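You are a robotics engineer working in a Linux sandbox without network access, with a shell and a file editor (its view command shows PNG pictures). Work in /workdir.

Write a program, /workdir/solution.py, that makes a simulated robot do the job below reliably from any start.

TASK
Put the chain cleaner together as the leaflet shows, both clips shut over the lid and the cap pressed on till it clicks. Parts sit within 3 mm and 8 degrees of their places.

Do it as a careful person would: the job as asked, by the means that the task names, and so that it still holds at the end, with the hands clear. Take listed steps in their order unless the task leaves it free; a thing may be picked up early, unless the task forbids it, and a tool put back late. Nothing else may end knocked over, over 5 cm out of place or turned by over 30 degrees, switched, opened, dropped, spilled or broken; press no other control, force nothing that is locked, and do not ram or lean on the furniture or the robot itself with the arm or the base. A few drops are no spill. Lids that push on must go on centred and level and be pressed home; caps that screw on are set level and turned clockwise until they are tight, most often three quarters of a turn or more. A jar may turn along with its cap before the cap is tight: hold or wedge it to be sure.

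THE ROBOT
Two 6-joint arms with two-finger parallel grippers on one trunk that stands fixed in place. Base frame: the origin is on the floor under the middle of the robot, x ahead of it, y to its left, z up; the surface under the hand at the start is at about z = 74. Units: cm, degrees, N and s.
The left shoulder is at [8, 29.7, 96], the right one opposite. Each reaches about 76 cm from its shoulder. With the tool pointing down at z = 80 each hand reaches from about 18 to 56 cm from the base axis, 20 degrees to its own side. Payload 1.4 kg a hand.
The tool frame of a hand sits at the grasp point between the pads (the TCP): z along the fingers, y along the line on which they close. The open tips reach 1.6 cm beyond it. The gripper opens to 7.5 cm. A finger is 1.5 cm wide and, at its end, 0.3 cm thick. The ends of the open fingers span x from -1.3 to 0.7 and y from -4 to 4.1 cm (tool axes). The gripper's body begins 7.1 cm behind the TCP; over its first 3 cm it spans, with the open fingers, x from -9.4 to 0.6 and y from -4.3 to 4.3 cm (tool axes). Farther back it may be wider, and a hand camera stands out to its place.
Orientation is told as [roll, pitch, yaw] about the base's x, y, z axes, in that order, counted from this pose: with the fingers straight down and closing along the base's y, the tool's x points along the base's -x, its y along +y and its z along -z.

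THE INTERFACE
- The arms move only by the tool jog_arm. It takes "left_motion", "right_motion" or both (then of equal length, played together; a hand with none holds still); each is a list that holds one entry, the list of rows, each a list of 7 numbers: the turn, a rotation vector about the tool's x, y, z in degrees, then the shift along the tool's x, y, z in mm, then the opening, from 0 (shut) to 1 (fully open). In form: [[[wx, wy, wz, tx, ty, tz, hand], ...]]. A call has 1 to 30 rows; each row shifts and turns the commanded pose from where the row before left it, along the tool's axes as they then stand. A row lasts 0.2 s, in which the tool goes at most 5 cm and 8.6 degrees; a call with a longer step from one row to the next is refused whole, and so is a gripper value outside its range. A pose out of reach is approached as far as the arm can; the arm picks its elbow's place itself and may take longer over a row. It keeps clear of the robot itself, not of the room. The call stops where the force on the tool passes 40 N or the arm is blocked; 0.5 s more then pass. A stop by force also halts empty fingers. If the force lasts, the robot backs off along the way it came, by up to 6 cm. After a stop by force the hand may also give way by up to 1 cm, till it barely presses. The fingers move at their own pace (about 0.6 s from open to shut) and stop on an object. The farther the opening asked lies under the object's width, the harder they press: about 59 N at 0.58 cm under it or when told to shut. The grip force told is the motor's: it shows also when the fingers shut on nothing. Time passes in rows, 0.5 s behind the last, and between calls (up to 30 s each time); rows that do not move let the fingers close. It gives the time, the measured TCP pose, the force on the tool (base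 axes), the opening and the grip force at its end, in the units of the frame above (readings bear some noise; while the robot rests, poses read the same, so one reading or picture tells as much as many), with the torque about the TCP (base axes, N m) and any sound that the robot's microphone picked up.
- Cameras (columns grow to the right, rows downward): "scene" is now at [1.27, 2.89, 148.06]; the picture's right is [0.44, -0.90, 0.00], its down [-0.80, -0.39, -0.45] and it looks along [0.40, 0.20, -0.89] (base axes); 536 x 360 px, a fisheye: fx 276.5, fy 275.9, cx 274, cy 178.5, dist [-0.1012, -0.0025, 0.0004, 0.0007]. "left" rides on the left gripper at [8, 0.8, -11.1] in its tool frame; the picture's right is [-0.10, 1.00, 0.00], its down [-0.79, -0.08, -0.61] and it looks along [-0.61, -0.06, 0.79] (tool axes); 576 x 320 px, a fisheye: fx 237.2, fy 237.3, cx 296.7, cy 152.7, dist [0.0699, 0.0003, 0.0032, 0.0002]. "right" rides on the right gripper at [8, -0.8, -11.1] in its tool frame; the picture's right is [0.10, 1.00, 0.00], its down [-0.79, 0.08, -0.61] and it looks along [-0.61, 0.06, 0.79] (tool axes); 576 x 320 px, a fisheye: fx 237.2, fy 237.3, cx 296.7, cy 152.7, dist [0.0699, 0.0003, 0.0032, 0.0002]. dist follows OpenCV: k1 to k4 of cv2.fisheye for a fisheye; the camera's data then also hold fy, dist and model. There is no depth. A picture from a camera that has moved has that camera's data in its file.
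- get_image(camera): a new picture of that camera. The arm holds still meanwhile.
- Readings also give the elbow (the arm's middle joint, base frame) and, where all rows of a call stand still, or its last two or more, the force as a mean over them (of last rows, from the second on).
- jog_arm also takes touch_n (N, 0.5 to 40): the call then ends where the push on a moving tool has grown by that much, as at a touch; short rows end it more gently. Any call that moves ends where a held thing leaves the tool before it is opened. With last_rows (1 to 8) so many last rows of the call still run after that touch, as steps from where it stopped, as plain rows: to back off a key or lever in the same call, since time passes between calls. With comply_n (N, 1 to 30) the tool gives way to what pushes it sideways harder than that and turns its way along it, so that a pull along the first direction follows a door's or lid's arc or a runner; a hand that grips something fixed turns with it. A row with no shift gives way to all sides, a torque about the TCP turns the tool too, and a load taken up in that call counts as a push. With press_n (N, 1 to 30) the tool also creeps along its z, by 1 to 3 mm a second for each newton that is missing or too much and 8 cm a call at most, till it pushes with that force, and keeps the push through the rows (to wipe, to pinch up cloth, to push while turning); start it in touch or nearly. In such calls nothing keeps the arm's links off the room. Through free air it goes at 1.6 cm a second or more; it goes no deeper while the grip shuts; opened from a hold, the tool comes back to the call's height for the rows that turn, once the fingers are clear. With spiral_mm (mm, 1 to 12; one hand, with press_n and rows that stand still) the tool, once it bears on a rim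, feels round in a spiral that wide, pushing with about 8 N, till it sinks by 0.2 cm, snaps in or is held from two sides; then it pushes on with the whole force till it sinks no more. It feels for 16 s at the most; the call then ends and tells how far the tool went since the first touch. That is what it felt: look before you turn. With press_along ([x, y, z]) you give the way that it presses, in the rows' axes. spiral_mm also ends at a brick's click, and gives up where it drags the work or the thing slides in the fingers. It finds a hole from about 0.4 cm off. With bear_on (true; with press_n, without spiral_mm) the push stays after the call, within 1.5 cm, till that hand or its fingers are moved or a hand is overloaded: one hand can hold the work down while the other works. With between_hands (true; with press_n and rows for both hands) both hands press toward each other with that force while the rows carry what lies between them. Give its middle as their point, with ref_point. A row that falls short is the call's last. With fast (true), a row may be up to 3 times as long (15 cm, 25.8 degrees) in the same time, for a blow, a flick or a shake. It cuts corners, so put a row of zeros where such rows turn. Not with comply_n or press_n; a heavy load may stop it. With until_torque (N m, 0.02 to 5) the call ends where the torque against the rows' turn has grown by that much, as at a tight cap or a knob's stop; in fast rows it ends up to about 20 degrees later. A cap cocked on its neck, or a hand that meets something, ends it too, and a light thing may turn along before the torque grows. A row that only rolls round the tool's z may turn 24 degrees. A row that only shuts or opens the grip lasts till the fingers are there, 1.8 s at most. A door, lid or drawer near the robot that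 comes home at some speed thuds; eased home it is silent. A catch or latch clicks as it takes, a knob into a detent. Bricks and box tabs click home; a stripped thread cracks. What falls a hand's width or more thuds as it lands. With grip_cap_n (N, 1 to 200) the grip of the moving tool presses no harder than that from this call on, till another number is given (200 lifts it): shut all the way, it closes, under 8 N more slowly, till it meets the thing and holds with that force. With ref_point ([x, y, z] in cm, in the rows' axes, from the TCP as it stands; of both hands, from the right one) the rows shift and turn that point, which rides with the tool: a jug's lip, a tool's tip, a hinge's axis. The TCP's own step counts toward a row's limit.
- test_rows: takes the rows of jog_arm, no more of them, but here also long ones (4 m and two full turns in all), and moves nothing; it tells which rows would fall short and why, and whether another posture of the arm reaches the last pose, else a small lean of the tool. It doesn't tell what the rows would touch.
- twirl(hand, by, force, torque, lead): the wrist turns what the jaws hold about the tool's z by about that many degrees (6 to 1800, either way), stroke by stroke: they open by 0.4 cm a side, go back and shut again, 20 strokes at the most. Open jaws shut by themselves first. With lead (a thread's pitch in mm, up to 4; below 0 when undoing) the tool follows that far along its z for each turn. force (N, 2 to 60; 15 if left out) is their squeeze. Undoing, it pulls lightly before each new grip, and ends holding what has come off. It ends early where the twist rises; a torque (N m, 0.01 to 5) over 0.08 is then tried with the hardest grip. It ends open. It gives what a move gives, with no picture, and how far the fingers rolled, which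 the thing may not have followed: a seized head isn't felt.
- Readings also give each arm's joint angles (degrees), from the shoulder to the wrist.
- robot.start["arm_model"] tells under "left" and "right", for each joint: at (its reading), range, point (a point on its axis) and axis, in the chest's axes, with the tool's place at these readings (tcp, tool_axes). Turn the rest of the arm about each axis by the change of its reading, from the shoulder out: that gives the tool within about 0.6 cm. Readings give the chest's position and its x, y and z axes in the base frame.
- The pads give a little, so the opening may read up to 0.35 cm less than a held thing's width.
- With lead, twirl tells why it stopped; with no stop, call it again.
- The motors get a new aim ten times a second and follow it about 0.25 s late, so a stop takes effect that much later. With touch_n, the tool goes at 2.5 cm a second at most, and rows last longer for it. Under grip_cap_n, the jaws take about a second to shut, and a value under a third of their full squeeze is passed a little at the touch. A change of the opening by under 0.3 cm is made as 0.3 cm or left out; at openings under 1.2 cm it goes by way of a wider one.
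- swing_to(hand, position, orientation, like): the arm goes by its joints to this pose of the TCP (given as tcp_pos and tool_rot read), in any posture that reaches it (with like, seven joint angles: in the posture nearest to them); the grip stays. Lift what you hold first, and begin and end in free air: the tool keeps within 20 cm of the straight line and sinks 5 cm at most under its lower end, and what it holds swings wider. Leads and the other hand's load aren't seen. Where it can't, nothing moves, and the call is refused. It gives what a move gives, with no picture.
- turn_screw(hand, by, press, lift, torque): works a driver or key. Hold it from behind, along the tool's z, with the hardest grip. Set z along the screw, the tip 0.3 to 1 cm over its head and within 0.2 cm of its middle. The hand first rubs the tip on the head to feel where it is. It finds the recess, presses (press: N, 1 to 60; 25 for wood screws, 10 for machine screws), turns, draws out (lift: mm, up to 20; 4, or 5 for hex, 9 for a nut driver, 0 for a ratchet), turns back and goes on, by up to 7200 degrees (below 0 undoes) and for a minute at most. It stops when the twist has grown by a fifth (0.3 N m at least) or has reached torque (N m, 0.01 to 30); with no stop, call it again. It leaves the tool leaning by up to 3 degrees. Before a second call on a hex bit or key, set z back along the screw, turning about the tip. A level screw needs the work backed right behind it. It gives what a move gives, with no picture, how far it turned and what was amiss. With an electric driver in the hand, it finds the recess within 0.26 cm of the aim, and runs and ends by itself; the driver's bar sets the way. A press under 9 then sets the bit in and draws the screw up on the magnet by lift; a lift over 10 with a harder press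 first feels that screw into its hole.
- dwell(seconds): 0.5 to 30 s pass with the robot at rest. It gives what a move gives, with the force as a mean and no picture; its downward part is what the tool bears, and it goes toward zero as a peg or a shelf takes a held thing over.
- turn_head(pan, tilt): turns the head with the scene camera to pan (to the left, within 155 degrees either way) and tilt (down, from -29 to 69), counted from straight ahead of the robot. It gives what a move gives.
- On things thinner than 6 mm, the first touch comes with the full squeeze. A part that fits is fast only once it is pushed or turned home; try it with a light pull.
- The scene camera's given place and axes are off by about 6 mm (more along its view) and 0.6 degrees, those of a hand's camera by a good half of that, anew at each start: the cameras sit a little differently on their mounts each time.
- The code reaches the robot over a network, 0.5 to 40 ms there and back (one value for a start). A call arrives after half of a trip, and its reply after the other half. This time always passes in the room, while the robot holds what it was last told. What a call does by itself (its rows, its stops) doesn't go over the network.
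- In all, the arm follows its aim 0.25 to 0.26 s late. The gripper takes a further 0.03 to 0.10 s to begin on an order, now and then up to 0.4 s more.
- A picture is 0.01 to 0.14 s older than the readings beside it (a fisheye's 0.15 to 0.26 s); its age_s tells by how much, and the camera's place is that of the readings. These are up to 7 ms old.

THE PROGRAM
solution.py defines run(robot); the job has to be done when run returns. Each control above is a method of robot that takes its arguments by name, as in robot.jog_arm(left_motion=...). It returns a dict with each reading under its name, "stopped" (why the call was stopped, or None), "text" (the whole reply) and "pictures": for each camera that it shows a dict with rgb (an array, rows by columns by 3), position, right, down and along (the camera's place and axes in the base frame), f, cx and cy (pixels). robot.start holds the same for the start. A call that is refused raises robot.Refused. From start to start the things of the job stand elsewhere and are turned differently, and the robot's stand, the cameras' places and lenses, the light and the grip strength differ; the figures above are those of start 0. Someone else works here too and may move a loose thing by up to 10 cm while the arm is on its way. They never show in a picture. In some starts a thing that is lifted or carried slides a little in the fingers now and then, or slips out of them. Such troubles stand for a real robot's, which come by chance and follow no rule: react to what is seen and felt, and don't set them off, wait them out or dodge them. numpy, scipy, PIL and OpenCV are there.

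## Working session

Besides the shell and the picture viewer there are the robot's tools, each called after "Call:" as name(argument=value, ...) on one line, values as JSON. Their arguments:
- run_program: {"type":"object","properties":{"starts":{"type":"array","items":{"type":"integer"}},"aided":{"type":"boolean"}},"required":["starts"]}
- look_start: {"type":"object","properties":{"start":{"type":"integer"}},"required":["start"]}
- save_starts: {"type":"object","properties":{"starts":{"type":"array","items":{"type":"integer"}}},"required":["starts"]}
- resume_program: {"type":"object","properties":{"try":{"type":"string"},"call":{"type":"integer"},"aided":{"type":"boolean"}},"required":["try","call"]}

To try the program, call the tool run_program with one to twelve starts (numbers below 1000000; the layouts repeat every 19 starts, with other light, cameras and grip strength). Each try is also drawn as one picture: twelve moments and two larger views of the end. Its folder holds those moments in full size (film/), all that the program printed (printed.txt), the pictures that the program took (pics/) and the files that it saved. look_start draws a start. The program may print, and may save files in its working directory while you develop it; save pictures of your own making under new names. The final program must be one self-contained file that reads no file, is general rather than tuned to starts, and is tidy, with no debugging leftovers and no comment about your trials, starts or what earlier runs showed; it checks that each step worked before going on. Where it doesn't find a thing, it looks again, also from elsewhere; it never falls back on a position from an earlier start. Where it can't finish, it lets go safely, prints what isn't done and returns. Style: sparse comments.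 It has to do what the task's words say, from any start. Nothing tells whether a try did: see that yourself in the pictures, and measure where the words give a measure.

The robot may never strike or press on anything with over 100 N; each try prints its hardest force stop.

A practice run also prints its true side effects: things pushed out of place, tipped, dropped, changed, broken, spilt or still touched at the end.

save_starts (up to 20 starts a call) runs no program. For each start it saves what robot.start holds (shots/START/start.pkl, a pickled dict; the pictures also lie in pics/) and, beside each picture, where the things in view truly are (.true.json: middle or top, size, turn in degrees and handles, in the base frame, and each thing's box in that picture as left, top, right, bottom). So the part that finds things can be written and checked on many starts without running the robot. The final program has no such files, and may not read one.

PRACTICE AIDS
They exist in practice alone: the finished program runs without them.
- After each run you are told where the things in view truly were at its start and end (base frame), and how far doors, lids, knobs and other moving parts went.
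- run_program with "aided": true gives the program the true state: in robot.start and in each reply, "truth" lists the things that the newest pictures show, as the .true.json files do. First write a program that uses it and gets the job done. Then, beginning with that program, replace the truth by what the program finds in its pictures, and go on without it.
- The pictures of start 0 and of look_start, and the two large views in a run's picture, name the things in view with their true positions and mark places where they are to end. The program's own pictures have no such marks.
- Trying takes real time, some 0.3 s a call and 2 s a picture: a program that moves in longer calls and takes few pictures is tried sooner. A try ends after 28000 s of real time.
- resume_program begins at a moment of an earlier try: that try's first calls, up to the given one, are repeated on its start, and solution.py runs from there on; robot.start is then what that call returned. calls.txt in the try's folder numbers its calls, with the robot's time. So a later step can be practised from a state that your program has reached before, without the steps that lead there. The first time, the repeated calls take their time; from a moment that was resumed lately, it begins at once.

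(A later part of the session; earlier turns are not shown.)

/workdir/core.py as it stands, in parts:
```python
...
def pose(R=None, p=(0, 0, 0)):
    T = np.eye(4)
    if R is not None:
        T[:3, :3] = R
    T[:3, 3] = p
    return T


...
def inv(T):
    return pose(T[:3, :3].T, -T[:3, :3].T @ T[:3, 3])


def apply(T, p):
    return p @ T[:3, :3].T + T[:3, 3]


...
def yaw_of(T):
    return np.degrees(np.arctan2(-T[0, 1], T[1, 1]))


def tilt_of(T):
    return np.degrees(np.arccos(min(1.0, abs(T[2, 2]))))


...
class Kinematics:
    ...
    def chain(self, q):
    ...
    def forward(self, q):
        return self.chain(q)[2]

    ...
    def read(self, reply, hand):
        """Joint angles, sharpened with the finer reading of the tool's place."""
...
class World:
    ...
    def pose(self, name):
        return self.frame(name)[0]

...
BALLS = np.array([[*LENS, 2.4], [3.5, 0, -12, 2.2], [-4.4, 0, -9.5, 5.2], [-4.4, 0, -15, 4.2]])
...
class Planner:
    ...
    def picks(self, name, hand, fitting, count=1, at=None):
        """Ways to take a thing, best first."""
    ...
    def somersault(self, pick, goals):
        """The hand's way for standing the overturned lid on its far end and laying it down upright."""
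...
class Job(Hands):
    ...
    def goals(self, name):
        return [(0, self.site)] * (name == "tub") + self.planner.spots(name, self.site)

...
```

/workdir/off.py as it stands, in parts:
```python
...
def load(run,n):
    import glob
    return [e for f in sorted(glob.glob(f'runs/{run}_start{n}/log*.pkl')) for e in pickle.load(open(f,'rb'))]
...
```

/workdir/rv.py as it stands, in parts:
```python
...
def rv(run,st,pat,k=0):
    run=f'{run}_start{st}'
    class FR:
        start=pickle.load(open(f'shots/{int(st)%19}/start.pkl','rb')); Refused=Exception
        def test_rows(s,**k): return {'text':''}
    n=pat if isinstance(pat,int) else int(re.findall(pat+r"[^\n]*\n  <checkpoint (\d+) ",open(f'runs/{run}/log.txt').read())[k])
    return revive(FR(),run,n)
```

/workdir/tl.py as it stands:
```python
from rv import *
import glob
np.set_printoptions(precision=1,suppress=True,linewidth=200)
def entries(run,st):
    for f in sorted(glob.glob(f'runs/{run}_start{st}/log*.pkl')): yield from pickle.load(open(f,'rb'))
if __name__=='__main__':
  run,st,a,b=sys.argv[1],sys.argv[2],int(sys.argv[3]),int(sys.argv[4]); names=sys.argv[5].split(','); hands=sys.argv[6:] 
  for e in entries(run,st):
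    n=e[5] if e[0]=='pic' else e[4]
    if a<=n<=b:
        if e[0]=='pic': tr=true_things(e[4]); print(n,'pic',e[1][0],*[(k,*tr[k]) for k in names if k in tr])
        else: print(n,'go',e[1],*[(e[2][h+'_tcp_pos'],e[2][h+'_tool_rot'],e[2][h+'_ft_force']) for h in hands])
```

```bash
cd /workdir && cat src/k_hands.py
```

```text
# ---------------------------------------------------------------- handling things

SQUEEZE = {"sponge": 12, "cap": 18, "handle": 55, "magnet": 45}
NUDGED = spread(0.25, 0.25, 0.005, 0.05, 0.05, 2)
GRIPPED = spread(0.08, 0.015, 0.08, 0.6, 1.5, 0.6)
SLID = spread(0.12, 0, 0.12, 0, 2.5, 0)
SWUNG = spread(0.08, 0, 0.08, 0, 6, 0)
SUBSETS = [[j for j in range(6) if n >> j & 1] for n in range(1, 64)]


class Hands:
    def __init__(self, robot):
        self.rig = Rig(robot)
        self.world, self.things = self.rig.world, self.rig.world.things
        self.finder = Finder(self.world)
        self.planner = Planner(self.rig, self.finder)
        self.picture, self.facing = None, 0.0

    def held(self, hand):
        return next((name for name, thing in self.things.items() if thing.parent == hand), None)

    def unsettle(self, name, scale=1.0):
        """Allows for a thing having moved, in the ways that it can."""
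        thing = self.things[name]
        if thing.parent in HANDS:
            self.world.loosen(name, scale * (SWUNG if name == "handle" else SLID), thing.pads)
        elif thing.leans():
            self.world.loosen(name, spread(0.1, 0.1, 0.1, 2, 1, 1))
        elif thing.parent is None:
            self.world.loosen(name, scale * NUDGED, pose(thing.T[:3, :3].T))
        else:
            self.world.loosen(name, scale * spread(0.1, 0.1, 0.12, 2, 2, 2))

    def unsettle_arm(self, hand):
        self.world.fade(("play", hand), np.ones(6), 2 * PLAY)

    def reshape(self, picture, names):
        """The sponge is as narrow as the grip makes it."""
        sponge = self.things["sponge"]
        sponge.shape(MODELS["sponge"])
        if sponge.parent in HANDS:
            across = "y" if abs(sponge.T[1, 1]) > 0.7 else "x"
            sponge.shape(sponge_model(**{across: min(1.76, self.rig.arms[sponge.parent].width / 2 + 0.02)}))
        if "paddle" in names:
            self.world.turn_blades(picture)

    def swing_of(self, picture, name):
        """The pose, swung about the pads, in which a held thing fits the picture best."""
        world, thing = self.world, self.things[name]
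        hand, camera, others = world.pose(thing.parent), world.camera(picture)[0], [b for b in world.bodies() if b[0] != name]
        return max((thing.T @ thing.pads @ turn(y=a) @ inv(thing.pads) for a in range(-56, 57, 7)),
                   key=lambda T: world.match(picture, camera, [(None, thing.solids[0][0], hand @ T, None)], others, 3)[0])

    def retries(self, picture, name):
        """Under which shares of its edges a thing is sought anew, and from which poses."""
        thing = self.things[name]
        if thing.parent == picture.camera:
            yield 0.45 if name == "magnet" else 0.9, lambda: thing.T
            yield 0.35, lambda: thing.gripped
            if name in ("sponge", "handle"):
                yield 0.68, lambda: self.swing_of(picture, name)
        elif not (name == "magnet" and thing.parent in HANDS):  # from the side, its glints pass for edges
            yield 0.55, lambda: thing.T

    def see(self, hand, *names):
        """Takes a picture and updates the things from it. Tells for each whether it was there (None: out of view)."""
        world, names = self.world, [name for name in names if self.things[name].T is not None]
        self.picture = picture = self.rig.look(hand)
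        self.reshape(picture, names)
        x, P, share = world.fit(picture, [hand] + names)
        for name in names:
            thing = self.things[name]
            own = thing.parent == hand
            for limit, guess in self.retries(picture, name):
                if share[name] is not None and share[name] < limit and (own or world.overlay(picture, name)[2] > 0.25):
                    before = world.P.copy(), thing.T
                    thing.T = guess()
                    self.unsettle(name, 3)
                    if not own:
                        self.unsettle_arm(hand)
                    again = world.fit(picture, [hand] + names)
                    if (again[2][name] or 0) > max(share[name] + 0.1, 0.48):
                        say("      MOVED", name, round(share[name], 2), limit)  #D
                        x, P, share = again
                    else:
                        world.P, thing.T = before
        there = {name: None if share[name] is None else bool(share[name] > 0.28) for name in names}
        if False in there.values():
            x, P, _ = world.fit(picture, [hand] + [name for name in names if there[name]])
        world.accept(x, P)
        report(self, hand, share)  #D
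        self.things["paddle"].shape(MODELS["paddle"])
        if there.get("tub") and self.things["tub"].parent is None:
            self.check_facing(picture)
        return there

    def check_facing(self, picture):
        self.facing = min(1.0, self.facing + self.world.facing(picture))
        if self.facing < -0.4:
            self.facing = 0.4
            self.world.hand_over("tub", None, turn(z=180))
            raise Moved("the tub stands the other way round")

    def in_view(self, name):
        T = inv(self.world.camera(self.picture)[0]) @ self.world.pose(name)
        return self.picture.shows(self.picture.project(apply(T, self.things[name].cloud())), 8).all()

    def travel(self, hand, goal, opening=None):
        """Goes to joint angles or a pose by a clear way; an idle other arm makes room."""
        q = goal if goal.ndim == 1 else self.rig.solve(hand, goal, -7)
        if q is None:
            raise Failed(f"the {hand} hand cannot reach there")
        idle = self.held(other(hand)) is None and np.abs(self.rig.joints(other(hand)) - PARK).max() > 5
        path, apart, hindrance = self.planner.route(hand, q, opening, 0.1 if idle else 1)
        if apart < APART and idle:
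            self.park(other(hand))
            path, _, hindrance = self.planner.route(hand, q, opening, 1)
        if hindrance == "arm":
            raise Failed("the other arm is in the way")
        self.rig.follow(hand, path, opening)

    def park(self, hand):
        if np.abs(self.rig.joints(hand) - PARK).max() > 5:
            self.rig.follow(hand, self.planner.route(hand, PARK, None, 1)[0])

    def separate(self):
        """Draws the arms apart where they have come too near each other."""
        rig, planner = self.rig, self.planner
        for hand in sorted(HANDS, key=lambda h: -self.world.pose(h)[2, 3]):
            partner, ways = planner.claim(other(hand)), []
            if planner.apart(planner.claim(hand), partner) > APART:
                return
            for x, y in np.mgrid[-4:5:4, -4:5:4].reshape(2, -1).T:
                q = rig.solve(hand, shift(x, y, 3) @ self.world.pose(hand))
                if q is not None and rig.hindrance(hand, rig.joint_path(hand, [q]), rig.arms[hand].width) is None:
                    room = planner.room(*planner.balls(hand, q, rig.arms[hand].width), planner.obstacles(hand))
                    ways.append((planner.apart(planner.claim(hand, q), partner) + 3 * min(0, room), q))
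            if ways and (self.world.pose(hand)[2, 3] > TABLE + 9 or self.held(hand) is None):
                rig.follow(hand, rig.joint_path(hand, [max(ways, key=lambda w: w[0])[1]]))

    def lift(self, hand, height):
        """Raises the hand, drawing it in where it is at the end of its reach."""
        T = self.world.pose(hand)
        inward = unit(self.rig.arms[hand].kin.foot - T[:2, 3])
        goals = [shift(*inward * d, height) @ T for d in (0, 0.5, 1.5, 3, -2)]
        self.rig.line(hand, [next((G for G in goals if self.rig.solve(hand, G) is not None), goals[0])])

    def miss(self, hand, local, goal, tolerance, arc):
        """Error of a frame on the tool from its goal and what each joint does to it, both in tolerances.
        With arc, it is the error that would remain after the shoulder alone has set the height."""
        T, axes = self.world.pose(hand) @ local, np.kron(np.eye(2), goal[:3, :3].T)
        error = axes @ np.r_[goal[:3, 3] - T[:3, 3], rotvec(goal[:3, :3] @ T[:3, :3].T)]
        J = axes @ self.rig.arms[hand].kin.jacobian(self.rig.joints(hand), apply(inv(self.world.base(hand)[0]), T[:3, 3]))
        M = np.eye(6)
        M[:2, 2] = -arc * J[:2, 1] / J[2, 1]
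        return M @ error / tolerance, M @ J / tolerance[:, None]

    def steer(self, hand, local, goal, tolerance, arc=False, tries=8):
        """Joints stop with some scatter, so few are moved at a time, again and again till the error is small."""
        for n in range(tries):
            error, J = self.miss(hand, local, goal, tolerance, arc)
            self.steered = n  #D
            if np.abs(error).max() < 1:
                break
            best = (-np.inf, None)
            for joints in SUBSETS:
                A, step = J[:, joints], np.zeros(6)
                step[joints] = np.linalg.solve(A.T @ A + 0.05 * np.eye(len(joints)), A.T @ error)
                rest, scatter = np.abs(error - J @ step), np.sqrt((A * A).sum(1) * 0.16 ** 2 + 0.02)
                chance = np.log(special.ndtr((1 - rest) / scatter) - special.ndtr((-1 - rest) / scatter) + 1e-12).sum()
                best = max(best, (chance - 0.1 * rest @ rest, step), key=lambda t: t[0])
            self.rig.follow(hand, [self.rig.joints(hand) + best[1] / max(1, np.abs(best[1]).max() / 2.5)], least=0.02)
        return np.abs(self.miss(hand, local, goal, tolerance, arc)[0])

    def confirm(self, hand, name, anew=False):
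        """Makes sure that a loose thing still lies where it was."""
        before = self.world.pose(name)
        near = [n for n, t in self.things.items() if n != name and t.T is not None and t.parent is None
                and np.linalg.norm(t.T[:2, 3] - before[:2, 3]) < (24 if n == "tub" else 12)]
        for n in near + [name]:
            self.unsettle(n, 0.1)
        for n, there in self.see(hand, name, *near).items():
            if there is False and (n == name or self.in_view(n)) and not self.finder.identify(self.picture, n):
                self.lose(n)
        if anew:
            self.finder.identify(self.picture, name)
        moved = inv(before) @ self.world.pose(name)
        if np.linalg.norm(moved[:3, 3]) > 2 or moved[2, 2] < 0.9 or PERIOD.get(self.things[name].kind, 1) and moved[0, 0] < 0.94:
            raise Moved(f"the {name} has moved")

    def lose(self, name):
        thing = self.things[name]
        say("    LOST", name)  #D
        if thing.T is not None:
            thing.last, thing.sought, self.finder.views = self.world.pose(name)[:3, 3], 0, []
        thing.T = thing.parent = None
        thing.rests[1:] = FALLEN.get(thing.kind, [])

    def take(self, name, pick):
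        hand, rig, world, thing = pick.hand, self.rig, self.world, self.things[name]

        def goal(up=0.0):
            T = world.pose(name) @ pick.symmetry @ pick.grip
            return shift(z=up) @ T @ shift(y=-up * T[2, 1] * thing.leans())

        self.park(other(hand))
        self.travel(hand, goal(4), pick.opening)
        self.confirm(hand, name, anew=name == "handle" and thing.parent is None)
        rig.line(hand, [goal(1.8)])
        self.confirm(hand, name)
        self.steer(hand, np.eye(4), goal(1.8), spread(0.25, 0.2, 0.4, 2.5, 3, 3), tries=3)
        rig.line(hand, [goal()])
        self.confirm(hand, name)
        self.steer(hand, shift(z=1.1), goal() @ shift(z=1.1), spread(0.13, 0.12, 0.11, 1.2, 2, 2), tries=6)
        rig.grip(hand, 0, SQUEEZE.get(thing.kind, 22))
        width = rig.arms[hand].width
        say("    took", name, "width", width, rig.reply[hand + "_grasp_force"])  #D
        skew = wrap(yaw_of(pick.grip) - 90, 180)
        if name == "sponge" and 3 < abs(skew) < 70 and 0.8 < width < 1.8:  # it has turned its narrow way between the pads
            pick = Pick(0, hand, pick.symmetry @ turn(z=skew), turn(z=-skew) @ pick.grip, 2.0)
        if not -(2.2 if name == "sponge" else 0.55) < width - pick.width < 0.35:
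            rig.grip(hand, pick.opening)
            self.unsettle(name, 2)
            raise Failed(f"the {name} is not in the fingers")
        world.hand_over(name, hand, pick.symmetry)
        thing.pads, thing.width = pick.grip @ shift(z=1.1), pick.width
        pads = thing.T @ thing.pads
        squared = pose(rot(np.cross(pads[:3, 1], (0, 1, 0))) @ pads[:3, :3], pads[:3, 3] * (1, 0, 1))
        thing.gripped = squared @ inv(thing.pads)
        world.put(name, hand, thing.gripped, np.zeros(6))
        world.loosen(name, GRIPPED, thing.pads)
        self.see(hand, name)
        self.lift(hand, 3)
        self.check_grip(hand, name)

    def let_go(self, hand, name, gap):
        """Opens the fingers till they are clear of a thing by the gap."""
        opening = min(OPEN, self.things[name].width + 2 * gap)
        for _ in range(5):
            with suppress(Stopped):
                self.rig.grip(hand, opening)
                if self.rig.arms[hand].width > opening - 0.25:
                    return
                say("    WEDGED", self.rig.arms[hand].width)  #D
                self.rig.grip(hand, self.rig.arms[hand].width - 0.35)
                self.lift(hand, 0.3)

    def check_grip(self, hand, name, *others):
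        self.unsettle(name, 0.07)
        there = self.see(hand, name, *others)
        if self.rig.arms[hand].width < 0.6:
            raise Failed(f"the {name} has slipped")
        return there

    def put_down(self, hand, name, goal):
        rig, world, thing = self.rig, self.world, self.things[name]

        def height():
            return apply(world.pose(name), thing.cloud())[:, 2].min() - TABLE

        self.park(other(hand))
        self.travel(hand, shift(z=3) @ goal @ inv(thing.T))
        self.check_grip(hand, name)
        rig.line(hand, [shift(z=0.7) @ goal @ inv(thing.T)])
        self.steer(hand, thing.T, shift(z=0.5) @ goal, spread(0.4, 0.4, 0.3, 1.5, 1.5, 3), tries=4)
        for beyond in (0.12, 0.4, 0.8):
            rig.line(hand, [shift(z=-height() - beyond) @ world.pose(hand)], free=False)
            if height() < 0.3:
                break
        T = world.pose(name)
        say("    set down", round(height(), 2), round(tilt_of(T), 1), beyond)  #D
        if height() > 0.7:
            self.finder.block(apply(T, thing.cloud()))
            raise Failed(f"something lies under the {name}")
        self.let_go(hand, name, 0.75)
        world.put(name, None, thing.on_table(*T[:2, 3], yaw_of(T)), 2 * NUDGED)
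        self.lift(hand, 4)
        self.confirm(hand, name)
```

```bash
cd /workdir && sed -n 260,370p src/j_plan.py; cat t85.py; cat rv.py
```

```text
        return ([self.distance(centres, obstacles), self.finder.clearance(centres), centres[:, 2] - TABLE] - radii).min(1)

    def room(self, centres, radii, obstacles):
        return self.rooms(centres, radii, obstacles).min()

    def view(self, hand, points, wish, opening=OPEN, keep_clear=(), blockers=(), aside=0):
        """Joint angles from which the hand's camera sees some points well. wish gives the cost of a direction."""
        mount, obstacles, now = self.world.mounts[hand], self.obstacles(), self.rig.joints(hand)
        target, picture = points.mean(0), self.world.latest[hand]
        low, high = np.array([(19, -360, 17, -100, 12, -aside), (36, 720, 88, 100, 22, aside)])

        def judge(choice):
            distance, azimuth, elevation, roll, above, beside = choice
            sight = turn(z=azimuth) @ turn(y=elevation - 90) @ turn(z=roll) @ pose(DOWN)
            eye = shift(*target) @ sight @ shift(z=-distance)
            tool = eye @ turn(x=beside) @ turn(y=above) @ shift(*-mount[:3, 3])
            found = self.strain(hand, tool, 4)
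            if found is None:
                return np.inf, None, choice
            (q, cost), eye = found, eye[:3, 3]
            claim = self.claim(hand, q, opening)
            fault = max(0, 3.3 - self.room(*self.balls(hand, q, opening), obstacles)) + 3 * self.near_body(hand, q)
            fault += max([0] + [APART + 0.6 - self.apart(claim, b) for b in keep_clear])
            fault += sum(3 * (solid.hit(apply(inv(T), eye), (target - eye)[None] @ T[:3, :3])[0] < 1) for _, solid, T, _ in blockers)
            cost += distance / 6 + wish(sight[:3, 2]) + np.abs(q - now).sum() / 400 + (beside / 60) ** 2
            cost += 0.3 * max(0, 1 - self.finder.clearance(np.linspace(eye, target + (0, 0, 4), 6)).min())
            cost += 4 * np.mean(~picture.shows(picture.project(apply(inv(tool @ mount), points)), 10))
            return cost + 4 * fault, q if fault < 0.6 else None, choice

        found = [judge(self.random.uniform(low, high)) for _ in range(500)]
        for size in (1, 1, 0.6, 0.6, 0.3, 0.3) if keep_clear else (0.6,):
            found = sorted(found, key=lambda t: t[0])[:10]
            found += [judge(np.clip(self.random.normal(choice, size * np.array([3, 20, 8, 20, 3, 12])), low, high))
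                      for _, _, choice in found for _ in range(12)]
        say("      view", min(found, key=lambda t: t[0])) if keep_clear else 0  #D
        return min([t[:2] for t in found if t[1] is not None] + [(np.inf, None)], key=lambda t: t[0])

    def burden(self, hand, q, width):
        """The spheres of an arm together with the points of what it holds."""
        centres, radii = self.balls(hand, q, width)
        for name, thing in self.world.things.items():
            if thing.parent == hand:
                cloud = apply(self.rig.tool_at(hand, q) @ thing.T, self.world.cloud(name)[::4])
                centres, radii = np.r_[centres, cloud], np.r_[radii, np.zeros(len(cloud))]
        return centres, radii

    def margins(self, hand, path, ends):
        """The way gone at each point of a path, and the room that is wanted there."""
        points = [self.rig.tool_at(hand, q)[:3, 3] for q in path]
        gone = np.r_[0, np.cumsum(np.linalg.norm(np.diff(points, axis=0), axis=1))][:, None]
        return gone, np.minimum(3.0, np.minimum(ends[0] + 0.3 * gone, ends[1] + 0.3 * (gone[-1] - gone)) - 0.4)

    def low_ways(self, hand, goal, width, ends):
        """Paths that rise only where something stands, so that a load has not far to fall. The lowest comes first."""
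        rig, start, obstacles, out = self.rig, self.rig.joints(hand), self.obstacles(hand), []
        first, middle, last = (rig.tool_at(hand, q) for q in (start, (start + goal) / 2, goal))
        across = unit(np.cross(last[:3, 3] - first[:3, 3], (0, 0, 1)))
        for via in (rig.solve(hand, shift(*d * across) @ middle) for d in (0, -5, 5, -10, 10)):
            if via is not None:
                path = [start] + rig.joint_path(hand, [via, goal], 0)
                gone, needed = self.margins(hand, path, ends)
                rises = [next((h for h in range(20) if all(self.rooms(centres + (0, 0, h), radii, obstacles) > least + 0.3)), 20)
                         for (centres, radii), least in zip((self.burden(hand, q, width) for q in path), needed)]
                rises = (rises - 0.8 * np.abs(gone - gone.T)).max(1)
                path = [rig.solve(hand, shift(z=h) @ rig.tool_at(hand, q)) for q, h in zip(path, rises)]
                if all(q is not None for q in path):
                    out.append(rig.joint_path(hand, path[:1]) + path[1:-1] + list(np.linspace(path[-1], goal, int(rises[-1] / 2) + 2)))
        return sorted(out, key=lambda path: sum(rig.tool_at(hand, q)[2, 3] - TABLE - 4 for q in path))

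    def high_ways(self, hand, goal):
        rig, start = self.rig, self.rig.joints(hand)

        def raised(q, height):
            T = rig.tool_at(hand, q)
            up = rig.solve(hand, shift(z=max(0, TABLE + height - T[2, 3])) @ T)
            return [] if up is None or T[2, 3] > TABLE + height - 1 else [up]

        both = [home(start), home(goal)]
        return [rig.joint_path(hand, raised(start, height) + vias + raised(goal, height) + [goal])
                for height, vias in ((0, []), (12, []), (15, []), (18, []), (14, both[:1]), (14, both[1:]), (14, both), (0, both))]

    def route(self, hand, goal, opening, shun):
        """A joint path to the goal that keeps clear of the table's things, its distance from the other arm,
        and what would still hinder it."""
        rig, obstacles, partner = self.rig, self.obstacles(hand), self.claim(other(hand))
        width = rig.arms[hand].width if opening is None else opening
        laden = any(thing.parent == hand for thing in self.world.things.values())

        def room(q):
            spheres = self.burden(hand, q, width)
            return self.rooms(*spheres, obstacles), min(self.apart(b, partner) for b in (spheres, self.claim(hand, q, width)))

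        ends, best = (room(rig.joints(hand))[0], room(goal)[0]), (-np.inf,)
        for path in (self.low_ways(hand, goal, width, ends) if laden else []) + self.high_ways(hand, goal):
            free, apart = map(np.array, zip(*map(room, path)))
            worth, apart, hindrance = min(0, (free - self.margins(hand, path, ends)[1]).min() + 0.5 * laden), apart.min(), None
            if worth > best[0] and (apart < 8 or any(self.near_body(hand, q) for q in path)):
                hindrance = rig.hindrance(hand, path, width)
                worth, apart = worth - 50 * (hindrance not in (None, "arm")), min(apart, -8) if hindrance == "arm" else apart
            worth += shun * min(0, apart - APART)
            if worth > best[0]:
                best = worth, path, apart, hindrance
            if worth == 0:
                break
        say("      route", hand, round(best[0], 1), len(best[1]), round(best[2], 1)) if best[0] < 0 else 0  #D
        return best[1:]
from tl import *
run,st,a,b,h=sys.argv[1],sys.argv[2],int(sys.argv[3]),int(sys.argv[4]),sys.argv[5]
for e in entries(run,st):
    if e[0]=='go' and a<=e[4]<=b:
        q=np.delete(np.array(e[2][h+'_joint angles']),2)
        print(e[4],e[1],e[2][h+'_tcp_pos'],q,e[3][h]-q,e[2][h+'_ft_force'])
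ch=pickle.load(open(f'runs/{run}_start{st}/check.pkl','rb'))
for n in ch:
    if a-15<=n<=b+5: print(n,pickle.loads(ch[n])['arms'][h]['lag'].ravel())
from off import *
import sys,re
exec(open('dev.py').read().replace("def say(*a):","def say_(*a):"))
say=core.say=lambda *a:None
core.checkpoint=lambda *a:None
def rv(run,st,pat,k=0):
    run=f'{run}_start{st}'
    class FR:
        start=pickle.load(open(f'shots/{int(st)%19}/start.pkl','rb')); Refused=Exception
        def test_rows(s,**k): return {'text':''}
    n=pat if isinstance(pat,int) else int(re.findall(pat+r"[^\n]*\n  <checkpoint (\d+) ",open(f'runs/{run}/log.txt').read())[k])
    return revive(FR(),run,n)
```

```bash
cd /workdir && cat src/h_rig.py
```

```text
# ---------------------------------------------------------------- moving and looking

PARK = np.array([-45, -5, 100, 85, 90, 0.0])
OPEN = 7.5
# How far each joint trails its command, moving down (row 0) and up (row 1) in angle.
LAG = np.array([[-0.45, -1.8, -1.15, -1.1, -1.0, -0.8], [0.45, 1.4, 0.8, 1.05, 1.0, 0.8]])
STIFFNESS = np.array([80, 80, 80, 10, 10, 10.0])  # N m / rad


class Stopped(Failed):
    """A move ended early."""


class Arm:
    def __init__(self, start, hand):
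        self.kin = Kinematics(start, hand)
        self.q = self.kin.read(start, hand)
        self.aim, self.width, self.opening = self.q.copy(), start[hand + "_gripper_width"], OPEN
        self.lag, self.adrift = LAG.copy(), False

    def within_range(self, q):
        return np.clip(q, self.kin.low + 0.7, self.kin.high - 0.7)

    def lag_at(self, q):
        """The shoulder's friction grows with the weight that it bears."""
        return self.lag * (1, 0.31 + 0.081 * abs(self.kin.gravity(q)[1]), 1, 1, 1, 1)


def between(A, B, step=1.0, angle=4.0):
    r, d = rotvec(A[:3, :3].T @ B[:3, :3]), B[:3, 3] - A[:3, 3]
    n = int(max(np.linalg.norm(d) / step, np.degrees(np.linalg.norm(r)) / angle)) + 1
    return [pose(A[:3, :3] @ rot(r * t), A[:3, 3] + d * t) for t in np.arange(1, n + 1) / n]


def rows_through(poses, opening):
    steps = [inv(a) @ b for a, b in zip(poses, poses[1:])]
    return [[*map(float, np.r_[np.degrees(rotvec(s[:3, :3])), 10 * s[:3, 3]]), opening / OPEN] for s in steps]


class Rig:
    def __init__(self, robot):
        self.robot = robot
        self.arms = {hand: Arm(robot.start, hand) for hand in HANDS}
        self.world = World(self.arms)
        self.reply, self.still, self.heard = robot.start, True, ""
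        for camera, data in robot.start["pictures"].items():
            self.world.picture(camera, data)

    def note(self, reply):
        self.reply = reply
        self.heard += " ".join(line for line in reply["text"].split("\n") if line.startswith("heard"))
        for hand, arm in self.arms.items():
            q = arm.kin.read(reply, hand)
            self.world.arm_moved(hand, np.maximum(np.abs(q - arm.q) - 0.06, 0), 0)
            arm.q, arm.width = q, reply[hand + "_gripper_width"]

    def reset_command(self, hand):
        """After a stop the arm's command is unknown. A swing to where it stands makes it known again."""
        arm, q = self.arms[hand], self.arms[hand].q
        position, orientation, like = (list(self.reply[hand + key]) for key in ("_tcp_pos", "_tool_rot", "_joint angles"))
        try:
            self.note(self.robot.swing_to(hand=hand, position=position, orientation=orientation, like=like))
            arm.aim, arm.adrift = q, False
        except self.robot.Refused:
            arm.adrift = True

    def send(self, hand, aims, opening=None, pause=0, **options):
        """Plays joint commands as rows of tool steps."""
        arm = self.arms[hand]
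        if arm.adrift:
            self.reset_command(hand)
        arm.opening = arm.opening if opening is None else float(np.clip(opening, 0, OPEN))
        aims = arm.within_range([arm.aim] + list(aims))
        poses = [arm.kin.forward(arm.aim)]
        for aim in aims[1:]:
            poses += between(poses[-1], arm.kin.forward(aim), 4.5, 8)
        rows = rows_through(poses + poses[-1:] * pause, arm.opening)
        self.world.arm_moved(hand, 0, np.abs(np.diff(aims, axis=0)).sum(0))
        before, arm.aim, self.still = arm.aim, aims[-1], pause >= 2
        for i in range(0, len(rows), 30):
            try:
                self.note(self.robot.jog_arm(**{hand + "_motion": [rows[i:i + 30]]}, **options))
            except self.robot.Refused as reason:
                arm.aim, arm.adrift = (before, arm.adrift) if i == 0 else (arm.q.copy(), True)
                raise Stopped(f"a move of the {hand} arm was refused: {reason}")
            if self.reply["stopped"] or "out of reach" in self.reply["text"]:
                arm.aim, arm.adrift, self.still = arm.q.copy(), True, False
                raise Stopped(f"the {hand} arm stopped: {self.reply['stopped'] or 'out of reach'}")

    def joints(self, hand):
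        """True joint angles as far as they are known."""
        arm = self.arms[hand]
        return arm.q + self.world.joint_error(hand, arm.q, arm.aim - arm.q)

    def solve(self, hand, T, margin=0.0):
        """True joint angles for a true pose, or None where the readings could not get there."""
        kin = self.arms[hand].kin
        q = kin.inverse(inv(self.world.base(hand)[0]) @ T, -12)
        if q is None:
            return None
        read = q - self.world.joint_error(hand, q, np.zeros(6))
        free = (read > kin.low + 1.5 + margin) & (read < kin.high - 1.5 - margin)
        return q if free.all() and 23 + 2 * margin < read[2] < 168 - margin and read[0] < 80 - margin else None

    def hindrance(self, hand, path, opening):
        """Asks what would stop the arm along a path: nothing, the other arm or something else."""
        arm = self.arms[hand]
        path = [path[i] for i in np.unique(np.linspace(0, len(path) - 1, 29).round().astype(int))]
        aims = arm.within_range([arm.aim] + [q - self.world.joint_error(hand, q, np.zeros(6)) + (0.5, 0, 1.5, 0, 0, 0) for q in path])
        try:
            reply = self.robot.test_rows(**{hand + "_motion": [rows_through([arm.kin.forward(q) for q in aims], opening)]})
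        except self.robot.Refused:
            return "refused"
        return None if "fall short" not in reply["text"] else "arm" if "the other arm" in reply["text"] else "body"

    def follow(self, hand, path, opening=None, free=True, least=0.1, **options):
        """Leads the true joints along a path. Each command runs ahead by the joint's friction, and
        comes back at the end, so that the joint does not creep on."""
        arm = self.arms[hand]
        at, aim, aims = self.joints(hand), arm.aim.copy(), []
        way, moved = np.zeros(6, int), np.zeros(6, bool)

        def command(q, lag):
            return q - self.world.joint_error(hand, q, lag) + lag

        for q in path:
            go = np.abs(q - at) > least
            way, at, moved = np.where(go, q > at, way), np.where(go, q, at), moved | go
            aim = np.where(go, command(at, arm.lag_at(at)[way, np.arange(6)]), aim)
            aims.append(aim)
        self.send(hand, aims + [aim] * 3 + [np.where(moved, command(at, arm.lag_at(at).mean(0)), aim)], opening, 1, **options)
        self.still = True
        if free:
            arm.lag[way, np.arange(6)] += 0.25 * moved * np.clip(at - self.joints(hand), -0.6, 0.6)
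            arm.lag = np.clip(arm.lag, LAG - 0.9, LAG + 0.9)

    def bear_down(self, hand, force, local):
        """Pushes straight down with a point on the tool, by commanding the joints past where they are."""
        arm = self.arms[hand]
        point = apply(arm.kin.forward(arm.q), np.array(local))
        give = np.degrees(arm.kin.jacobian(arm.q, point)[2] * -force * 1.8 / np.pi / STIFFNESS)
        aim = arm.q + give + arm.lag.mean(0) + np.clip(give, -1, 1) * (arm.lag[1] - arm.lag[0]) / 2
        self.send(hand, np.linspace(arm.aim, aim, 5)[1:], pause=4)

    def straight(self, hand, poses, step):
        """Joint angles along straight lines through the poses."""
        poses, goals = poses[:1], poses[1:]
        for goal in goals:
            poses += between(poses[-1], goal, step, 4 * step)
        path = [self.solve(hand, T, -1) for T in poses[1:]]
        if path[-1] is None:
            raise Failed(f"the {hand} hand cannot reach there")
        return [q for q in path if q is not None]

    def line(self, hand, goals, step=0.8, **options):
        self.follow(hand, self.straight(hand, [self.world.pose(hand)] + goals, step), **options)

    def tool_at(self, hand, q):
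        return self.world.base(hand)[0] @ self.arms[hand].kin.forward(q)

    def joint_path(self, hand, goals, ease=0.5):
        """Joint angles, a row apart, from goal to goal."""
        kin, path = self.arms[hand].kin, [self.joints(hand)]
        for goal in goals:
            start = path[-1]
            n = int(1.3 * max(len(between(kin.forward(start), kin.forward(goal), 3.0, 7)), np.abs(goal - start).max() / 7)) + 1
            t = np.arange(1, n + 1) / n
            path += list(start + np.outer(t - ease * np.sin(2 * np.pi * t) / (2 * np.pi), goal - start))
        return path[1:]

    def grip(self, hand, opening, force=None):
        options = {} if force is None else {"grip_cap_n": force}
        self.send(hand, [], opening, pause=4 if force is None else 8, **options)

    def turn_head(self, pan, tilt):
        self.note(self.robot.turn_head(pan=pan, tilt=tilt))
        self.still = False

    def look(self, camera):
        if not self.still:
            self.note(self.robot.dwell(seconds=0.5))
            self.still = True
        return self.world.picture(camera, self.robot.get_image(camera=camera)["pictures"][camera])
```

```bash
cd /workdir && export OMP_NUM_THREADS=1 OPENBLAS_NUM_THREADS=1; cat > t91.py <<'E'
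from tl import *
import glob,re
from off import core
S=pickle.load(open('shots/0/start.pkl','rb'))
K={h:core.Kinematics(S,h) for h in ('left','right')}
def pts(h,q):
    _,j,T=K[h].chain(q); return np.array(j)
for q in ([59.7,41.3,92.8,42.4,107.5,66.7],[59.4,35.6,99.4,36.,106.1,66.5],[59.9,35.5,93.4,44.6,106.9,66.4],[59.8,41.2,89.8,46.8,107.5,66.7]):
    print(np.round(pts('right',np.array(q))[2:],1).tolist())
out=[]
for d in glob.glob('runs/04[3569]_start*'):
    run,st=re.findall(r'(\d+)_start(\d+)',d)[0]
    try: es=entries(run,st)
    except Exception: continue
    for e in es:
        if e[0]=='go':
            for h in K:
                q=np.delete(np.array(e[2][h+'_joint angles']),2)
                p=pts(h,q)[3:]
                i=np.hypot(p[:,0],p[:,1]*0.5).argmin()
                out.append((np.hypot(p[i,0],p[i,1]*.5),*p[i],i,int(run),int(st)))
out=np.array(sorted(out)); seen=set()
for r in out:
    if (r[-2],r[-1]) not in seen and len(seen)<12: seen.add((r[-2],r[-1])); print(np.round(r,1))
E
python t91.py; grep -h -B2 "robot's body" runs/037_start29/log.txt | cut -c1-200
```

```text
[[15.8, -13.2, 115.8], [26.8, 5.6, 103.1], [29.0, 9.4, 96.0], [28.0, 5.6, 92.3]]
[[14.8, -15.0, 117.5], [25.8, 3.5, 104.4], [28.4, 7.9, 97.7], [27.5, 4.5, 93.7]]
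[[14.7, -15.0, 117.5], [26.1, 4.8, 106.8], [28.5, 8.9, 99.9], [27.6, 5.3, 96.1]]
[[15.8, -13.2, 115.9], [27.0, 6.2, 104.3], [29.2, 9.8, 97.1], [28.2, 6.0, 93.6]]
[ 18.9  18.9  -1.4 104.3   0.   43.   86. ]
[ 19.1  18.9  -5.1 103.8   0.   49.  116. ]
[ 19.7  19.7   0.  101.5   0.   46.  108. ]
[ 19.9  19.8  -4.1 103.2   0.   45.   97. ]
[ 20.2  19.9  -6.7 105.5   0.   49.  122. ]
[ 20.4  20.1  -6.1 100.5   0.   45.  100. ]
[ 20.5  20.3   5.8 108.6   0.   49.  121. ]
[ 20.7  20.6  -3.  105.3   0.   46.  107. ]
[ 20.8  20.8  -1.6 106.7   0.   46.  102. ]
[ 20.9  20.8  -1.8 106.6   0.   45.  102. ]
[ 20.9  20.6  -6.5 106.6   0.   45.   94. ]
[ 21.   20.9  -3.6 106.9   0.   43.   83. ]
      identify handle [29.4 44.1] 45 0.46 0.75 
      identify handle [29.4 44.1] -135 0.46 0.77 
   [121] jog_arm None left hand out of reach, approached as far as the arm can: row 17 (row 17: the arm would meet the robot's body; short by 0.4 cm and 1.0 degrees)
--
      identify handle [15.5 13.9] -178 0.63 1.03 
      identify handle [15.3 14.4] -2 0.62 1.08 
   [148] jog_arm None left hand out of reach, approached as far as the arm can: row 4 (row 4: the arm would meet the robot's body; short by 2.1 cm and 0.0 degrees)
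```

```bash
cd /workdir && export OMP_NUM_THREADS=1 OPENBLAS_NUM_THREADS=1; grep -n "checkpoint\|STEP\|leaning" runs/050_start6/log.txt | tail -5; cat > t92.py <<'E'
from rv import *
import re
n=int(re.findall(r"<checkpoint (\d+) ",open('runs/050_start6/log.txt').read())[-1])
job=rv('050',6,n); P=job.planner
print(job.world.pose('lid').round(2), job.world.pose('tub')[:3,3], core.yaw_of(job.world.pose('tub')))
print((core.inv(job.world.pose('tub'))@job.world.pose('lid')).round(2))
for h in core.HANDS:
    ps=P.picks('lid',h,False,3); print(h,[(round(p.cost,1),round(core.tilt_of(p.grip))) for p in ps])
    for p in ps: print(P.somersault(p,job.goals('lid')) is not None)
E
python t92.py
```

```text
166:      leaning [43.  24.7 77.6] -19 4 0.9661016949152542 0.9035639954864167 0.6836581709145427
168:  <checkpoint 195 failed>
169:STEP fetch ('lid',) 1
170:  <checkpoint 197 >
172:  <checkpoint 197 failed>
[[-0.95  0.32  0.   43.03]
 [ 0.32  0.95  0.07 24.68]
 [ 0.02  0.07 -1.   77.63]
 [ 0.    0.    0.    1.  ]] [35.719 19.261 73.998] -20.217224720264095
[[-1.   -0.03 -0.02  4.98]
 [-0.03  1.    0.07  7.62]
 [ 0.02  0.07 -1.    3.62]
 [ 0.    0.    0.    1.  ]]
left []
right []
```

```bash
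cd /workdir && export OMP_NUM_THREADS=1 OPENBLAS_NUM_THREADS=1; cat > t91.py <<'E'
from tl import *
import glob,re
from off import core
S=pickle.load(open('shots/0/start.pkl','rb'))
K={h:core.Kinematics(S,h) for h in ('left','right')}
def pts(h,q):
    T=K[h].forward(q); c=core.apply(T,core.BALLS[:,:3]); d=c[:,0]-core.BALLS[:,3]; i=d.argmin(); return d[i],*c[i],i
for q in ([59.7,41.3,92.8,42.4,107.5,66.7],[59.7,40.9,94.3,40,107.5,66.7],[59.4,35.6,99.4,36.,106.1,66.5],[59.3,37.5,100.6,32.9,106.1,66.5],[59.9,35.5,93.4,44.6,106.9,66.4],[59.8,41.2,89.8,46.8,107.5,66.7]):
    print(np.round(pts('right',np.array(q)),1).tolist())
out=[]
for d in glob.glob('runs/04[3569]_start*'):
    run,st=re.findall(r'(\d+)_start(\d+)',d)[0]
    try: es=entries(run,st)
    except Exception: continue
    for e in es:
        if e[0]=='go':
            for h in K:
                q=np.delete(np.array(e[2][h+'_joint angles']),2)
                p=pts(h,q)
                if abs(p[2])<12: out.append((*p,int(run),int(st)))
out=np.array(sorted(out)); seen=set()
for r in out:
    if (r[-2],r[-1]) not in seen and len(seen)<12: seen.add((r[-2],r[-1])); print(np.round(r,1))
E
python t91.py
```

```text
[13.8, 16.2, 7.0, 87.5, 0.0]
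[13.8, 16.2, 7.0, 87.1, 0.0]
[13.5, 15.9, 6.3, 88.7, 0.0]
[13.5, 15.9, 6.3, 87.0, 0.0]
[13.5, 15.9, 6.8, 91.1, 0.0]
[13.9, 16.3, 7.2, 88.8, 0.0]
[ 15.2  17.6  -8.4 113.5   0.   46.  111. ]
[ 15.3  17.7  -6.9 108.6   0.   45.   92. ]
[ 15.3  17.7  -6.9 108.6   0.   46.   92. ]
[ 15.4  17.8  -7.  113.3   0.   49.  116. ]
[ 15.5  17.9  -6.9 108.3   0.   49.  120. ]
[ 15.5  17.9  -6.8 108.4   0.   45.   93. ]
[ 15.7  18.1  -7.6 113.7   0.   43.   79. ]
[ 15.8  18.2  -5.5 108.3   0.   43.   83. ]
[ 15.9  18.3  -5.1 108.7   0.   49.  114. ]
[ 15.9  18.3  -5.  108.4   0.   49.  112. ]
[ 15.9  18.3  -5.4 108.4   0.   49.  115. ]
[ 16.   18.4  -3.8 108.6   0.   49.  121. ]
```

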